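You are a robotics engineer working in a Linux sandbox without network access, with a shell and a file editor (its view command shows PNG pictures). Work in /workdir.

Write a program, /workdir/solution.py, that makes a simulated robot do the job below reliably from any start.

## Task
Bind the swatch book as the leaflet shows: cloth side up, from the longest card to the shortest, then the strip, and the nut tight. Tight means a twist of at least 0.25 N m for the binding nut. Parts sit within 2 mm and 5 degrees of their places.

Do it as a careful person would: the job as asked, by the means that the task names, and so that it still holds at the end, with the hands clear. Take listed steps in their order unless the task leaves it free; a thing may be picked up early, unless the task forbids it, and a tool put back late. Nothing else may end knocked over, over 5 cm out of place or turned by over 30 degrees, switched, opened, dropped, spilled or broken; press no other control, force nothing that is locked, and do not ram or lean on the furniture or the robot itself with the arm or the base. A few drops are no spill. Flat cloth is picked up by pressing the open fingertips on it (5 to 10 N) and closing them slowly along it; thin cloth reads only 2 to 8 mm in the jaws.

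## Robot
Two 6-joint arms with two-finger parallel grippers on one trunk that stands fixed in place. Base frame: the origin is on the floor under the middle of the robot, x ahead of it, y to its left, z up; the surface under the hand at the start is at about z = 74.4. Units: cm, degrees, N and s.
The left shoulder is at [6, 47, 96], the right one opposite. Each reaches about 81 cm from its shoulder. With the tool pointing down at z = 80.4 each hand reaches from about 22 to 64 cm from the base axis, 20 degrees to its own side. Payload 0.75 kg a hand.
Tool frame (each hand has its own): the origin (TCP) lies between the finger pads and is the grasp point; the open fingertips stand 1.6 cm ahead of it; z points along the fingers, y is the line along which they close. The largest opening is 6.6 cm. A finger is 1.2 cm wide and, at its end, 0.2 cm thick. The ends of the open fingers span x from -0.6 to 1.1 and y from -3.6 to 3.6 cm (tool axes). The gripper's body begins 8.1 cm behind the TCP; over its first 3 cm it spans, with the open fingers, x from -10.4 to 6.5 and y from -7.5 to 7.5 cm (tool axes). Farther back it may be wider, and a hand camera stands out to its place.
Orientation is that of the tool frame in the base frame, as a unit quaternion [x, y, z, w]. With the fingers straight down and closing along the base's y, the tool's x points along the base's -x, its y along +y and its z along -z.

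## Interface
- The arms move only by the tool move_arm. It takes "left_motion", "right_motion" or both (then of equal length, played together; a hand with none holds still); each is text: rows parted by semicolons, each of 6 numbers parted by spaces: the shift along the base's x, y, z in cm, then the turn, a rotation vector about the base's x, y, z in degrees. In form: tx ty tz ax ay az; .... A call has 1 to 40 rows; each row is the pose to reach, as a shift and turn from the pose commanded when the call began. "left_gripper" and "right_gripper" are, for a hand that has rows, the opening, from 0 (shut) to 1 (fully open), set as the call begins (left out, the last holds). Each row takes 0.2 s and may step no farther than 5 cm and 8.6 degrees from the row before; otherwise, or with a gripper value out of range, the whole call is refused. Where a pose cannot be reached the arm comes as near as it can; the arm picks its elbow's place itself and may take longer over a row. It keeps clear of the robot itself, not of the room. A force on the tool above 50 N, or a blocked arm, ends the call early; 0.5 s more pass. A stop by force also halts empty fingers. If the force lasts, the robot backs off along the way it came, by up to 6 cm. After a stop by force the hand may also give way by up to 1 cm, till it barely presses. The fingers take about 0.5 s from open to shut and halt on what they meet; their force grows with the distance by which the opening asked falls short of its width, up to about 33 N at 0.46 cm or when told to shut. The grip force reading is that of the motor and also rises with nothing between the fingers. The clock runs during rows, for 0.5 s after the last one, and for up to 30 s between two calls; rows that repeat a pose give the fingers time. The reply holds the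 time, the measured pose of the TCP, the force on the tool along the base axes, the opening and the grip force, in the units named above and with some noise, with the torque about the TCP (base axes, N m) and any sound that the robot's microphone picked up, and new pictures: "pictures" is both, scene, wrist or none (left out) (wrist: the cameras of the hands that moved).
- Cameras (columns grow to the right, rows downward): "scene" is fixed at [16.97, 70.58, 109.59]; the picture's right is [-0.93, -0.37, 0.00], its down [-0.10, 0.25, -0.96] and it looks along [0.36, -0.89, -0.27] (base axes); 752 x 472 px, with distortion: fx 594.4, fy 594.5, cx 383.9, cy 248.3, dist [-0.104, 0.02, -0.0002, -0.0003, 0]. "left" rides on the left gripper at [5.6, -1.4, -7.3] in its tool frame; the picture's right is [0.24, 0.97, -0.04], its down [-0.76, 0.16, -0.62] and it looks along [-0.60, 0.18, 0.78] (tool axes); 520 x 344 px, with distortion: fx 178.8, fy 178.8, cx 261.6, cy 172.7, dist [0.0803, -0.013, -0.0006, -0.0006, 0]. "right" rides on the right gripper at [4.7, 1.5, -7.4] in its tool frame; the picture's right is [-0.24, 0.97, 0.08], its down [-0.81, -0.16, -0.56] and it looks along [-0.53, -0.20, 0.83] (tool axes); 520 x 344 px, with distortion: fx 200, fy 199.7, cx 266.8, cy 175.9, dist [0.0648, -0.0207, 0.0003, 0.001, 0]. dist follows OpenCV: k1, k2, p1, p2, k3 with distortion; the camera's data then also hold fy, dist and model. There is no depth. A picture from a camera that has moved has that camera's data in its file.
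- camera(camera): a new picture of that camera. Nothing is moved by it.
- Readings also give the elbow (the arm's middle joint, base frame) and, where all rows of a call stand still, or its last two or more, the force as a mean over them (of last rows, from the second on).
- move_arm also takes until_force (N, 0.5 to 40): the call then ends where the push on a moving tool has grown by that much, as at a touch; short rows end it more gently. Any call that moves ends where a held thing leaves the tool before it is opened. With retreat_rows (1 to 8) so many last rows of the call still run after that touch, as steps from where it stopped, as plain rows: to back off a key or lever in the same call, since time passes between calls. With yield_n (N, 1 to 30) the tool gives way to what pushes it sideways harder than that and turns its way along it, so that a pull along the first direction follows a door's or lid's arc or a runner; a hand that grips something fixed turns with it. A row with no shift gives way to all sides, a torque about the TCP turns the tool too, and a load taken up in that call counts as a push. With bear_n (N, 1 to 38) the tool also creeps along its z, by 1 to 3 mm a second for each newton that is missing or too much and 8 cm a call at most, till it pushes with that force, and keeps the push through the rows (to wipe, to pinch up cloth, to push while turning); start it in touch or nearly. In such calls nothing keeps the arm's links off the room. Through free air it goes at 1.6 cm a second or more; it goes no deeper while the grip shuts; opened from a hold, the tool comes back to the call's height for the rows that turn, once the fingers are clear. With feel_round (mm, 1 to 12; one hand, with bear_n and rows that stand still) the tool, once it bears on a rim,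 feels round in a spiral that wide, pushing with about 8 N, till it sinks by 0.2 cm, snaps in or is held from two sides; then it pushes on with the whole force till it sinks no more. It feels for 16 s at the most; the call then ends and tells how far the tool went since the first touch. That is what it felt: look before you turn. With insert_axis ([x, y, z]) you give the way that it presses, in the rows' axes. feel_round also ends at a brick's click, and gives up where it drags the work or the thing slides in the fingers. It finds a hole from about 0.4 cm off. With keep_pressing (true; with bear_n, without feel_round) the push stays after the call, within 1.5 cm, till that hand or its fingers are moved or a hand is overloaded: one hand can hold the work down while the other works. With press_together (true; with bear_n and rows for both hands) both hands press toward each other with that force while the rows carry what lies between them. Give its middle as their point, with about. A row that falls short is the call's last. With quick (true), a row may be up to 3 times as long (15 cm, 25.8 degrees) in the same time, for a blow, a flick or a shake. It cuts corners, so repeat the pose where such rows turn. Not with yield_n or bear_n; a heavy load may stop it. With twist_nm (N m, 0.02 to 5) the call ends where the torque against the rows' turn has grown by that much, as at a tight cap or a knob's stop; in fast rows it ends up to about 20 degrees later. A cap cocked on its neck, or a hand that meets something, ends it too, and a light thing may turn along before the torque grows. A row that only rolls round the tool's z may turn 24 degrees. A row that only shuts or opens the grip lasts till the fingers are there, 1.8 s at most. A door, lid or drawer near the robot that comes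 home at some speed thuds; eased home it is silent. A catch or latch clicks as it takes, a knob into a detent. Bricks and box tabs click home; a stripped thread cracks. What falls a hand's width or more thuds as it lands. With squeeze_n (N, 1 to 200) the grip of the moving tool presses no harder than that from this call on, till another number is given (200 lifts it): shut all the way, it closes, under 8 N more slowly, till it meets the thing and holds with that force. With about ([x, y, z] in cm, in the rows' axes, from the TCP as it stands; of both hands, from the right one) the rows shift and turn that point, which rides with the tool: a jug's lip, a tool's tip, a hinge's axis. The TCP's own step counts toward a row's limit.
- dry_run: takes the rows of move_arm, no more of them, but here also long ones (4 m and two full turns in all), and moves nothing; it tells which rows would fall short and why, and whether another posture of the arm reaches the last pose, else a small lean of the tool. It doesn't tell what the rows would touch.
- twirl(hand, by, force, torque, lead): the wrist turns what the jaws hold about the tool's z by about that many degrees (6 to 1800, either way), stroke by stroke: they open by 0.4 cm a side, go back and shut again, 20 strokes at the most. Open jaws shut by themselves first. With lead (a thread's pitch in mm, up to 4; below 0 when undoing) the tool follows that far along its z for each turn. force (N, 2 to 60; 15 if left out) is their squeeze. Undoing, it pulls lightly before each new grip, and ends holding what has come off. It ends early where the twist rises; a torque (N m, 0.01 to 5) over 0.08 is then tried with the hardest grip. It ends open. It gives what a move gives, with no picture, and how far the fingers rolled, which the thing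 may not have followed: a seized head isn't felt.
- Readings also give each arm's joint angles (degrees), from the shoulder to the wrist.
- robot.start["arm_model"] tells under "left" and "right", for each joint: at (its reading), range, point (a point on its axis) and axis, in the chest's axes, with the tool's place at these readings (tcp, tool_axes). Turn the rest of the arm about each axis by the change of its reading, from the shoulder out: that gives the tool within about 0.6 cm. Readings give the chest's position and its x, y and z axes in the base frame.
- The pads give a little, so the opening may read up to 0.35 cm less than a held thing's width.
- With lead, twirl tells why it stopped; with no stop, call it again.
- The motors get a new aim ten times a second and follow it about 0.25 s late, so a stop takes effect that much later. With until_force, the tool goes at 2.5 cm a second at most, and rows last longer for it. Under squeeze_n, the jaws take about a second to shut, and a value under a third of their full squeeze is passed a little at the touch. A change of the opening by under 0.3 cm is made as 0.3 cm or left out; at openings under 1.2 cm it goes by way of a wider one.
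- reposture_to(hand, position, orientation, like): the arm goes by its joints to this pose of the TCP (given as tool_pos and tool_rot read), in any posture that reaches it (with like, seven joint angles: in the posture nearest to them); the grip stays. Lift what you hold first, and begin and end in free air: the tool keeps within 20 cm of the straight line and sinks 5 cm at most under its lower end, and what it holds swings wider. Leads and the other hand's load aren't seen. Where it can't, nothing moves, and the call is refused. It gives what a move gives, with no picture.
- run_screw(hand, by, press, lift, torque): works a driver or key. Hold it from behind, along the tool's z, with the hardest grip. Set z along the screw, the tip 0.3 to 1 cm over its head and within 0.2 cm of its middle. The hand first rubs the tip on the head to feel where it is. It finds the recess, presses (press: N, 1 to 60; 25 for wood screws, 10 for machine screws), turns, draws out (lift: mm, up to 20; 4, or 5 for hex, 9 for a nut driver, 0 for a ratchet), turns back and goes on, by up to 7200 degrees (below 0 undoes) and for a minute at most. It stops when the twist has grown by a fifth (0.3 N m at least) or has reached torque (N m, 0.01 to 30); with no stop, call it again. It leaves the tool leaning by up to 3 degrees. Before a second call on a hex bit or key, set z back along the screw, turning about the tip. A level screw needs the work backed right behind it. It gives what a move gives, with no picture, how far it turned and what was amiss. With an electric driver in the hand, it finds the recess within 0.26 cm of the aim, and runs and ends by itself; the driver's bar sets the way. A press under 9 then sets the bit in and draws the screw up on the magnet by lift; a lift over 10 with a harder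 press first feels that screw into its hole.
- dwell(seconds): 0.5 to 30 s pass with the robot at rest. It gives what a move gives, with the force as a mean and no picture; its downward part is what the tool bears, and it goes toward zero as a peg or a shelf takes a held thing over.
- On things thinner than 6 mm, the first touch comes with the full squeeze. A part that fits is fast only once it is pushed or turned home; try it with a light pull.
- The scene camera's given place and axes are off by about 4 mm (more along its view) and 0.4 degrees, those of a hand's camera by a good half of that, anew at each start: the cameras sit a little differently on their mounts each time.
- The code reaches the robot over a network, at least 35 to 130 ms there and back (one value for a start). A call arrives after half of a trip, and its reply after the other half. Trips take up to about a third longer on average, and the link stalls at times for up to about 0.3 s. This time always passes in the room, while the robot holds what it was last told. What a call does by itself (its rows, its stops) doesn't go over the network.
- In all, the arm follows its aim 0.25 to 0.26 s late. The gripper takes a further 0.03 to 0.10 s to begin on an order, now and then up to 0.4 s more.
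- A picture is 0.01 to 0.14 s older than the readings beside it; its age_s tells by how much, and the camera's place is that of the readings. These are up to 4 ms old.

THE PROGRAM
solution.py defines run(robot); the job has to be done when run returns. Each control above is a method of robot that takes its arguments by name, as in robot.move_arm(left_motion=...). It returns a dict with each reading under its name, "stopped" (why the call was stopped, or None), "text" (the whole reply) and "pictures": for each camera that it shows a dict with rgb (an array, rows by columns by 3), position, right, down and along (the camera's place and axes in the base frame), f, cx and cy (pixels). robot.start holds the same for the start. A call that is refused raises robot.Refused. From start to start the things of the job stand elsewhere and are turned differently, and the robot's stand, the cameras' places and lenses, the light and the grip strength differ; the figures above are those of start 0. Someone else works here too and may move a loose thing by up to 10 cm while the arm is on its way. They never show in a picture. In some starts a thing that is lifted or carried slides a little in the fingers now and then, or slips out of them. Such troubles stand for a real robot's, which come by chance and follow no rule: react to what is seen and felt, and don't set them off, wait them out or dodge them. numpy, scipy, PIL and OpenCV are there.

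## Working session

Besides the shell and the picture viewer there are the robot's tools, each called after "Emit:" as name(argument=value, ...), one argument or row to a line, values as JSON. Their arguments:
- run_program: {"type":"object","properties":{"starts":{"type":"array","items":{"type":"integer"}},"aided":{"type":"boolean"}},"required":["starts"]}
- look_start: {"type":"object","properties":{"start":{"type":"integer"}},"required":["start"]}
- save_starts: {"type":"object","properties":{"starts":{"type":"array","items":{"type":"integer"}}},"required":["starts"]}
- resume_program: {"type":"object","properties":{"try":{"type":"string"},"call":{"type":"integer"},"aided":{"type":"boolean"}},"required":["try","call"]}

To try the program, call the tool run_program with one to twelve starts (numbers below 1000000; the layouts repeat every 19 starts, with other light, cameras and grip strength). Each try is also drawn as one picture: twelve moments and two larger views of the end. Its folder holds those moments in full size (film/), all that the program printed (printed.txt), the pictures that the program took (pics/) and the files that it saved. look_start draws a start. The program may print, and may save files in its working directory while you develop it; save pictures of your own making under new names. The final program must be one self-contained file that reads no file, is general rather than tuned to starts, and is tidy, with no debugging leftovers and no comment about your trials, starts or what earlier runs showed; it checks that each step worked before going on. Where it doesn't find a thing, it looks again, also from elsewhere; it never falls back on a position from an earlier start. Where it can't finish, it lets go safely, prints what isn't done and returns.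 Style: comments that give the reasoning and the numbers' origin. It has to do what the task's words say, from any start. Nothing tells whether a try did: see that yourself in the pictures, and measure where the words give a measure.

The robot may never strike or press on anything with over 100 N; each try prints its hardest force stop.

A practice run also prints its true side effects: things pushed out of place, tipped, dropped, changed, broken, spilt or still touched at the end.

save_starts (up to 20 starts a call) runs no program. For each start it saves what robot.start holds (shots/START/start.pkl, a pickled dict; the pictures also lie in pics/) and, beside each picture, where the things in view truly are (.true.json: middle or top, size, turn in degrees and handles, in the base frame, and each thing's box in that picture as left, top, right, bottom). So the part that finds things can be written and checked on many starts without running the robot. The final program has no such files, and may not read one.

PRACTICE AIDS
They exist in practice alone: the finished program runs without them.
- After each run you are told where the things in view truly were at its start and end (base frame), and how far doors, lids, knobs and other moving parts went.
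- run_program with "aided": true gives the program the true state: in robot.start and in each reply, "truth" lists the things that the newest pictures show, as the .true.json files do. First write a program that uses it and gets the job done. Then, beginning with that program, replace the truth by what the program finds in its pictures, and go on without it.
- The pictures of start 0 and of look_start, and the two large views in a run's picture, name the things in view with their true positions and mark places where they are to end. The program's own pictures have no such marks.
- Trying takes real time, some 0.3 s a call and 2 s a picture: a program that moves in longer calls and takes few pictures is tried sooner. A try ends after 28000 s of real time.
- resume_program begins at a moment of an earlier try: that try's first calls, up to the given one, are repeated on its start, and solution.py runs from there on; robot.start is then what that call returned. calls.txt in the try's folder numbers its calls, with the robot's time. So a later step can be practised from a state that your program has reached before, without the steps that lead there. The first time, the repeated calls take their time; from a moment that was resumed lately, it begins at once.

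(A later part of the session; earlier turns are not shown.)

Emit:
run_program(
  starts=[121,122,123,124,125],
)

```text
start 121: the program ran to its end; ended at 1393 s after 950 calls; force stops 0; side effects: none; picture: runs/069_start121/film.png
truly, at the start (base frame, cm): swatch book back middle [48.2, -7.9, 75.6], turned -88.0 degrees; green satin swatch middle [55.9, 17.0, 75.2], turned -79.0 degrees; cream cotton swatch middle [44.5, -23.2, 75.2], turned -89.0 degrees; red satin swatch middle [58.8, 8.2, 75.2], turned -84.0 degrees; grey wool swatch middle [44.3, 6.3, 75.2], turned -90.0 degrees; purple lining swatch middle [59.5, -22.2, 75.2], turned 101.0 degrees; black crepe swatch middle [41.6, 15.4, 75.2], turned 94.0 degrees; binding strip middle [56.7, -31.8, 75.5], turned -87.0 degrees; binding nut middle [32.3, -0.2, 74.2], turned -177.0 degrees; card rest middle [51.1, -27.2, 74.3], turned -87.0 degrees; card rest middle [51.6, 12.1, 74.3], turned -84.0 degrees; orange tray middle [48.6, -49.3, 74.8], turned -90.0 degrees; jar lid middle [50.8, 25.6, 74.7], turned -69.0 degrees; chalk jar middle [50.5, 34.5, 76.0], turned -119.0 degrees; nozzle slider middle [39.0, 38.1, 74.9], turned -34.0 degrees; puffer bulb middle [60.6, 31.0, 76.4], turned -31.0 degrees
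truly, at the end (base frame, cm): swatch book back middle [43.2, -7.2, 75.6], turned 55.0 degrees; green satin swatch middle [42.9, -6.9, 74.2], turned 55.0 degrees; cream cotton swatch middle [42.1, -6.4, 74.5], turned 55.0 degrees; red satin swatch middle [41.2, -5.8, 74.8], turned 55.0 degrees; grey wool swatch middle [40.4, -5.2, 75.1], turned 55.0 degrees; purple lining swatch middle [39.6, -4.6, 75.4], turned 55.0 degrees; black crepe swatch middle [38.8, -4.0, 75.7], turned 55.0 degrees; binding strip middle [37.1, -2.9, 76.2], turned 55.0 degrees; binding nut middle [37.1, -2.9, 77.4], turned -118.0 degrees; nozzle slider middle [39.0, 38.1, 74.9], turned -34.0 degrees; chalk jar middle [50.5, 34.5, 76.0], turned -119.0 degrees; jar lid middle [50.8, 25.6, 74.7], turned -69.0 degrees; card rest middle [51.1, -27.2, 74.3], turned -87.0 degrees; orange tray middle [48.6, -49.3, 74.8], turned -90.0 degrees; hem marker foot middle [50.8, 51.3, 76.1], turned -90.0 degrees; card rest middle [51.6, 12.2, 74.3], turned -83.0 degrees
Trying again: stopped in row 6 (right hand): the held thing left the tool; the commanded pose is now the measured one
Trying again: the back is not where it was
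Trying again: stopped in row 6 (left hand): the held thing left the tool; the commanded pose is now the measured one
Trying again: stopped in row 6 (right hand): the held thing left the tool; the commanded pose is now the measured one
The swatch book is bound.

start 122: the program ran to its end; ended at 1678 s after 1119 calls; force stops 0; side effects: none; picture: runs/069_start122/film.png
truly, at the start (base frame, cm): swatch book back middle [45.9, 4.9, 77.0], turned -95.0 degrees; green satin swatch middle [47.3, 29.3, 76.7], turned -61.0 degrees; cream cotton swatch middle [39.8, -10.6, 76.7], turned -69.0 degrees; red satin swatch middle [51.9, 20.8, 76.7], turned -76.0 degrees; grey wool swatch middle [38.7, 15.8, 76.7], turned 116.0 degrees; purple lining swatch middle [53.4, -4.0, 76.7], turned 107.0 degrees; black crepe swatch middle [33.3, 23.8, 76.7], turned -85.0 degrees; binding strip middle [55.0, -14.8, 77.0], turned -128.0 degrees; binding nut middle [38.4, -17.1, 76.1], turned -94.0 degrees; card rest middle [44.2, 23.0, 75.8], turned -70.0 degrees; card rest middle [47.3, -12.0, 75.8], turned -68.0 degrees; puffer bulb middle [48.9, 44.4, 77.9], turned -125.0 degrees; nozzle slider middle [32.3, 46.6, 76.3], turned -80.0 degrees; jar lid middle [41.9, 48.1, 76.2], turned -91.0 degrees; orange tray middle [41.4, -32.8, 76.1], turned -37.0 degrees; chalk jar middle [37.8, 56.3, 77.4], turned -142.0 degrees
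truly, at the end (base frame, cm): swatch book back middle [43.1, -2.3, 77.2], turned 84.0 degrees; green satin swatch middle [42.8, -2.0, 75.8], turned 86.0 degrees; cream cotton swatch middle [41.8, -1.9, 76.1], turned 86.0 degrees; red satin swatch middle [40.9, -1.9, 76.3], turned 86.0 degrees; grey wool swatch middle [39.9, -1.8, 76.6], turned 86.0 degrees; purple lining swatch middle [38.9, -1.8, 76.9], turned 86.0 degrees; black crepe swatch middle [38.0, -1.7, 77.1], turned 86.0 degrees; binding strip middle [36.1, -1.6, 77.6], turned -95.0 degrees; binding nut middle [36.1, -1.6, 78.6], turned -87.0 degrees; nozzle slider middle [32.3, 46.6, 76.3], turned -80.0 degrees; tension nut middle [35.6, -45.0, 75.7], turned -97.0 degrees; orange tray middle [41.4, -32.8, 76.1], turned -37.0 degrees; jar lid middle [41.9, 48.1, 76.2], turned -91.0 degrees; card rest middle [44.2, 23.1, 75.8], turned -70.0 degrees; chalk jar middle [37.8, 56.3, 77.4], turned -142.0 degrees; puffer bulb middle [48.9, 44.4, 77.9], turned -125.0 degrees
Trying again: the fingers did not get down beside the nut
Trying again: the back is not where it was
Trying again: the back is not where it was
Trying again: the fingers missed the nut
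Trying again: the fingers missed the nut
Stopped: a card is clamped askew. Not done: squaring.

start 123: the program ran to its end; ended at 878 s after 623 calls; force stops 0; side effects: none; picture: runs/069_start123/film.png
truly, at the start (base frame, cm): swatch book back middle [34.8, 7.9, 76.8], turned -80.0 degrees; green satin swatch middle [30.2, -11.6, 76.6], turned 77.0 degrees; cream cotton swatch middle [42.4, 19.5, 76.6], turned -95.0 degrees; red satin swatch middle [29.4, -2.8, 76.6], turned -110.0 degrees; grey wool swatch middle [44.3, -5.5, 76.6], turned -104.0 degrees; purple lining swatch middle [26.8, 18.8, 76.6], turned 98.0 degrees; black crepe swatch middle [44.8, -14.3, 76.6], turned 88.0 degrees; binding strip middle [29.7, 28.4, 76.8], turned -97.0 degrees; binding nut middle [24.3, -21.3, 75.5], turned 96.0 degrees; orange tray middle [29.9, -35.3, 76.1], turned -122.0 degrees; card rest middle [35.9, -8.3, 75.7], turned 78.0 degrees; card rest middle [35.6, 23.6, 75.7], turned 93.0 degrees; bobbin winder middle [38.0, -51.9, 79.6], turned -99.0 degrees; leaflet middle [60.3, -52.8, 89.0], turned -96.0 degrees; leaflet middle [66.7, 15.0, 89.0], turned -75.0 degrees; tension nut middle [26.5, -52.8, 75.6], turned -111.0 degrees
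truly, at the end (base frame, cm): swatch book back middle [38.7, 4.5, 76.8], turned 82.0 degrees; green satin swatch middle [38.4, 4.5, 75.5], turned 82.0 degrees; cream cotton swatch middle [37.5, 4.6, 75.8], turned 82.0 degrees; red satin swatch middle [36.5, 4.7, 76.0], turned 82.0 degrees; grey wool swatch middle [35.6, 4.8, 76.3], turned 81.0 degrees; purple lining swatch middle [34.7, 5.0, 76.6], turned 82.0 degrees; black crepe swatch middle [33.8, 5.1, 76.9], turned 82.0 degrees; binding strip middle [32.0, 5.4, 77.4], turned -98.0 degrees; binding nut middle [31.9, 5.4, 78.4], turned 4.0 degrees; orange tray middle [29.9, -35.3, 76.1], turned -122.0 degrees; jar lid middle [30.8, 45.5, 76.1], turned -50.0 degrees; puffer bulb middle [37.9, 46.3, 77.9], turned -78.0 degrees; card rest middle [35.6, 23.6, 75.7], turned 93.0 degrees; tension nut middle [26.5, -52.8, 75.6], turned -111.0 degrees; nozzle slider middle [27.4, 54.5, 76.3], turned -139.0 degrees; bobbin winder middle [38.0, -51.9, 79.6], turned -99.0 degrees
The swatch book is bound.

start 124: the program ran to its end; ended at 1111 s after 805 calls; force stops 0; side effects: none; picture: runs/069_start124/film.png
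truly, at the start (base frame, cm): swatch book back middle [45.5, 7.2, 76.2], turned -82.0 degrees; green satin swatch middle [56.3, -7.8, 76.0], turned -110.0 degrees; cream cotton swatch middle [44.0, 25.7, 76.0], turned -80.0 degrees; red satin swatch middle [55.2, -17.4, 76.0], turned 69.0 degrees; grey wool swatch middle [41.5, -12.4, 76.0], turned -104.0 degrees; purple lining swatch middle [58.5, 27.1, 76.0], turned -84.0 degrees; black crepe swatch middle [42.6, -3.0, 76.0], turned -104.0 degrees; binding strip middle [57.2, 17.2, 76.2], turned -154.0 degrees; binding nut middle [34.3, -14.8, 74.8], turned 38.0 degrees; card rest middle [50.7, 21.2, 75.0], turned -84.0 degrees; nozzle slider middle [35.4, 44.9, 75.5], turned -45.0 degrees; jar lid middle [44.9, 44.6, 75.3], turned -40.0 degrees; puffer bulb middle [56.2, 43.2, 77.1], turned -76.0 degrees; card rest middle [50.3, -10.5, 75.0], turned -109.0 degrees; orange tray middle [43.5, -31.0, 75.4], turned -91.0 degrees; chalk jar middle [51.6, 51.7, 76.6], turned -96.0 degrees
truly, at the end (base frame, cm): swatch book back middle [36.0, 8.7, 76.1], turned -171.0 degrees; green satin swatch middle [36.0, 8.3, 74.7], turned -171.0 degrees; cream cotton swatch middle [36.2, 7.4, 75.0], turned -171.0 degrees; red satin swatch middle [36.3, 6.4, 75.3], turned -170.0 degrees; grey wool swatch middle [36.5, 5.5, 75.6], turned -170.0 degrees; purple lining swatch middle [36.7, 4.5, 75.9], turned -171.0 degrees; black crepe swatch middle [36.8, 3.5, 76.2], turned -170.0 degrees; binding strip middle [37.1, 1.6, 76.7], turned 10.0 degrees; binding nut middle [37.1, 1.6, 77.8], turned 17.0 degrees; nozzle slider middle [35.4, 44.9, 75.5], turned -45.0 degrees; tension nut middle [35.7, -48.1, 74.8], turned -136.0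 degrees; orange tray middle [43.5, -31.0, 75.4], turned -91.0 degrees; jar lid middle [44.9, 44.6, 75.3], turned -40.0 degrees; card rest middle [51.3, 21.3, 75.0], turned -83.0 degrees; chalk jar middle [51.6, 51.7, 76.6], turned -96.0 degrees; puffer bulb middle [56.2, 43.2, 77.1], turned -76.0 degrees
Trying again: stopped in row 6 (right hand): the held thing left the tool; the commanded pose is now the measured one
The swatch book is bound.

start 125: the program ran to its end; ended at 1270 s after 865 calls; force stops 0; side effects: none; picture: runs/069_start125/film.png
truly, at the start (base frame, cm): swatch book back middle [38.1, -6.6, 75.2], turned -101.0 degrees; green satin swatch middle [38.0, 14.8, 74.8], turned 97.0 degrees; cream cotton swatch middle [27.3, -23.5, 74.8], turned 89.0 degrees; red satin swatch middle [39.4, 4.8, 74.8], turned 95.0 degrees; grey wool swatch middle [25.6, 4.7, 74.8], turned 94.0 degrees; purple lining swatch middle [41.6, -27.2, 74.8], turned 67.0 degrees; black crepe swatch middle [23.7, 14.8, 74.8], turned 85.0 degrees; binding strip middle [35.8, -34.9, 75.1], turned -105.0 degrees; binding nut middle [43.8, -23.6, 73.9], turned -100.0 degrees; card rest middle [33.0, 9.8, 73.8], turned -91.0 degrees; card rest middle [32.0, -29.0, 73.8], turned -105.0 degrees; leaflet middle [62.4, -23.9, 86.7], turned -99.0 degrees; jar lid middle [43.4, 27.0, 74.2], turned -146.0 degrees; orange tray middle [24.1, -47.8, 74.3], turned -46.0 degrees; chalk jar middle [36.2, 34.5, 75.4], turned -118.0 degrees; puffer bulb middle [50.2, 33.8, 75.8], turned -106.0 degrees
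truly, at the end (base frame, cm): swatch book back middle [34.4, -9.4, 75.2], turned 41.0 degrees; green satin swatch middle [34.2, -9.1, 73.7], turned 41.0 degrees; cream cotton swatch middle [33.5, -8.3, 74.0], turned 41.0 degrees; red satin swatch middle [32.8, -7.5, 74.3], turned 41.0 degrees; grey wool swatch middle [32.1, -6.8, 74.6], turned 41.0 degrees; purple lining swatch middle [31.4, -6.0, 74.9], turned 41.0 degrees; black crepe swatch middle [30.7, -5.2, 75.2], turned 41.0 degrees; binding strip middle [29.3, -3.7, 75.8], turned -139.0 degrees; binding nut middle [29.4, -3.7, 77.0], turned 171.0 degrees; nozzle slider middle [29.5, 39.4, 74.3], turned -139.0 degrees; chalk jar middle [36.2, 34.5, 75.4], turned -118.0 degrees; card rest middle [32.0, -29.0, 73.8], turned -105.0 degrees; orange tray middle [24.1, -47.8, 74.3], turned -46.0 degrees; jar lid middle [43.4, 27.0, 74.2], turned -146.0 degrees; puffer bulb middle [50.2, 33.8, 75.8], turned -106.0 degrees; card rest middle [33.0, 9.8, 73.8], turned -91.0 degrees
Trying again: the nut did not go onto the post
The swatch book is bound.
```

```bash
cd /workdir; cat dev/pk.py; ls runs/069_start122/pics | grep png | sed 's/.png//' | sort -n | awk -F_ '$1>430{printf "%s%s ", $1, substr($2,1,1)}'; echo; grep -n reposture runs/069_start122/calls.txt | tr '\n' ';'
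```

```text
# pk.py RUN n n ... : montage of chosen pictures (whole), 3 a row
import glob,cv2,numpy as np,sys
ims=[]
for n in sys.argv[2:]:
    im=cv2.imread(glob.glob('/workdir/runs/%s/pics/%03d_*t.png'%(sys.argv[1],int(n)))[0]); cv2.putText(im,n,(5,335),0,.7,(0,255,255),2); ims.append(im)
ims+=[ims[0]*0]*(-len(ims)%3)
cv2.imwrite('/workdir/v/a.png',np.vstack([np.hstack(ims[i:i+3]) for i in range(0,len(ims),3)]))
435l 437l 439l 442l 444l 446l 448l 450l 452l 462r 464r 466r 471r 479r 481r 487r 491r 497r 499r 506r 508r 511r 513r 515r 517r 519r 521r 523r 525r 527r 529r 531r 538l 540l 542l 544l 546l 548l 550l 552l 554l 562l 570l 576r 583l 585r 594l 596r 604l 606r 615l 629r 631r 633r 635r 637r 639r 641r 643r 645r 647r 649r 652r 654r 660l 662l 664l 666l 668l 670l 672l 674l 676l 684l 692l 694l 700r 720r 722r 724r 726r 728r 730r 732r 734r 736r 738r 740r 742r 744r 751l 753l 755l 757l 759l 761l 763l 765l 767l 774l 783l 785l 787l 789l 791l 793l 795l 797l 799l 801l 803l 805l 812r 832r 834r 836r 838r 840r 842r 844r 846r 848r 850r 852r 854r 856r 862l 864l 866l 868l 871l 873l 875l 877l 879l 886l 894l 896l 898l 900l 902l 904l 906l 908l 910l 912l 914l 916l 924r 930l 932l 934l 936l 938l 940l 942l 944l 946l 948l 950l 952l 955r 959l 961l 963l 965l 967l 969l 971l 973l 975l 977r 984l 987r 991l 993r 997l 999r 1003l 1005r 1012l 1014r 1021l 1023r 1030l 1032r 1039l 1041r 1048l 1051r 1057l 1059r 1070l 1072r 1081l 1083r 1097l 1099r 1111l 1113r 1124l 1126r 1141l 1143r 1150r 1155r 1162r 1178r 1180r 
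1:1 2.0 s reposture_to;2:2 3.8 s reposture_to;354:354 556.5 s reposture_to;355:355 557.4 s reposture_to;455:455 724.0 s reposture_to;456:456 725.0 s reposture_to;574:574 918.1 s reposture_to;575:575 919.0 s reposture_to;662:662 1071.0 s reposture_to;663:663 1071.8 s reposture_to;771:771 1244.9 s reposture_to;772:772 1245.8 s reposture_to;
```

View /workdir/runs/069_start122/film.png

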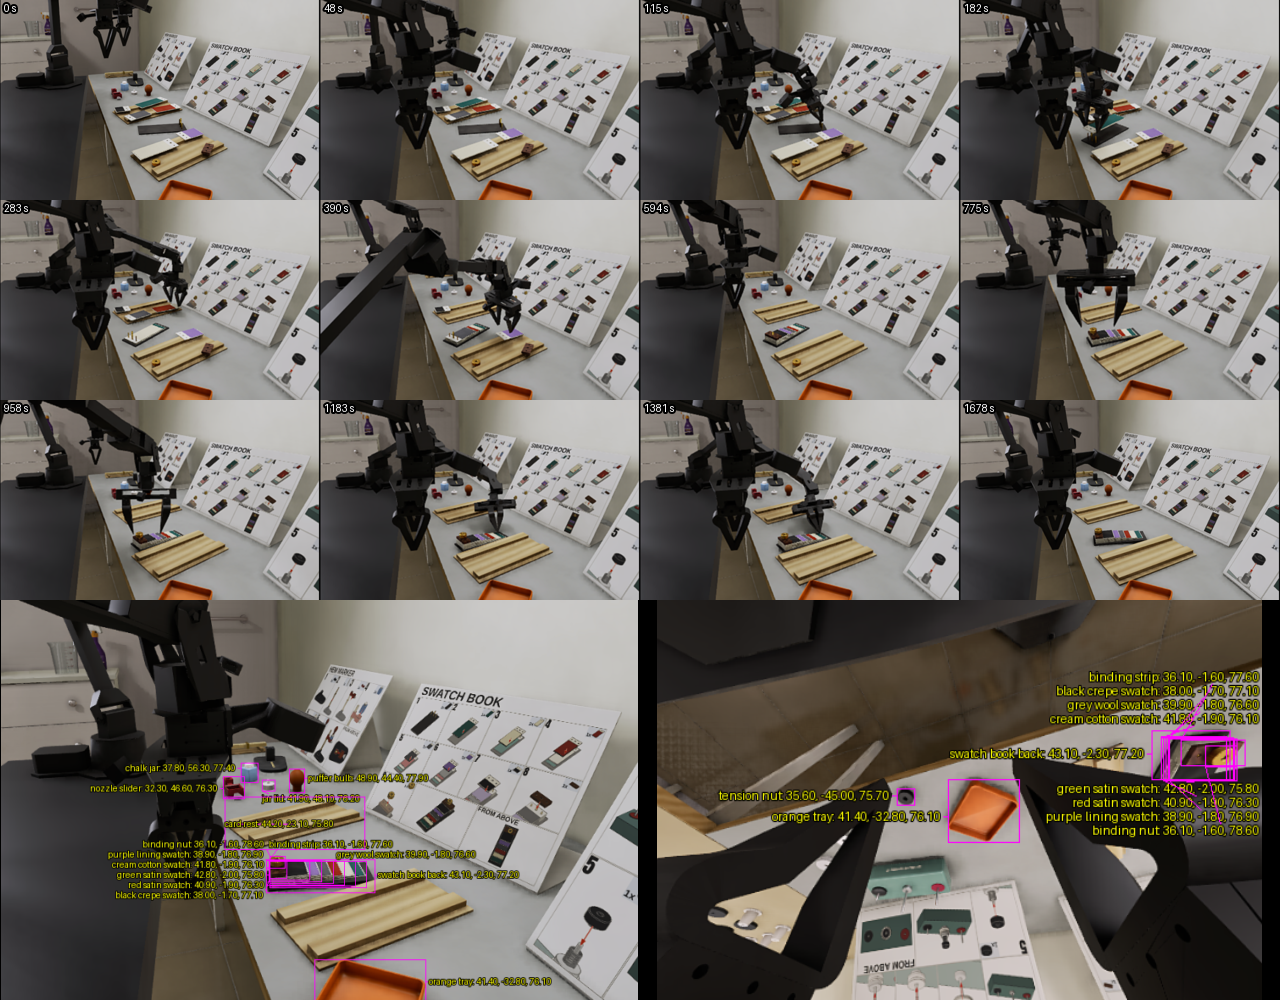

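Emit:
save_starts(
  starts=[122,125,121],
)

```text
shots/122: start.pkl, pics/000_scene.true.json, pics/000_right.true.json, pics/000_left.true.json
shots/125: start.pkl, pics/000_scene.true.json, pics/000_right.true.json, pics/000_left.true.json
shots/121: start.pkl, pics/000_scene.true.json, pics/000_right.true.json, pics/000_left.true.json
```

```bash
cd /workdir/dev && python pk.py 069_start122 479 481 487 491 497 499 506 508 511 562 570 576
```

```text
(no output)
```

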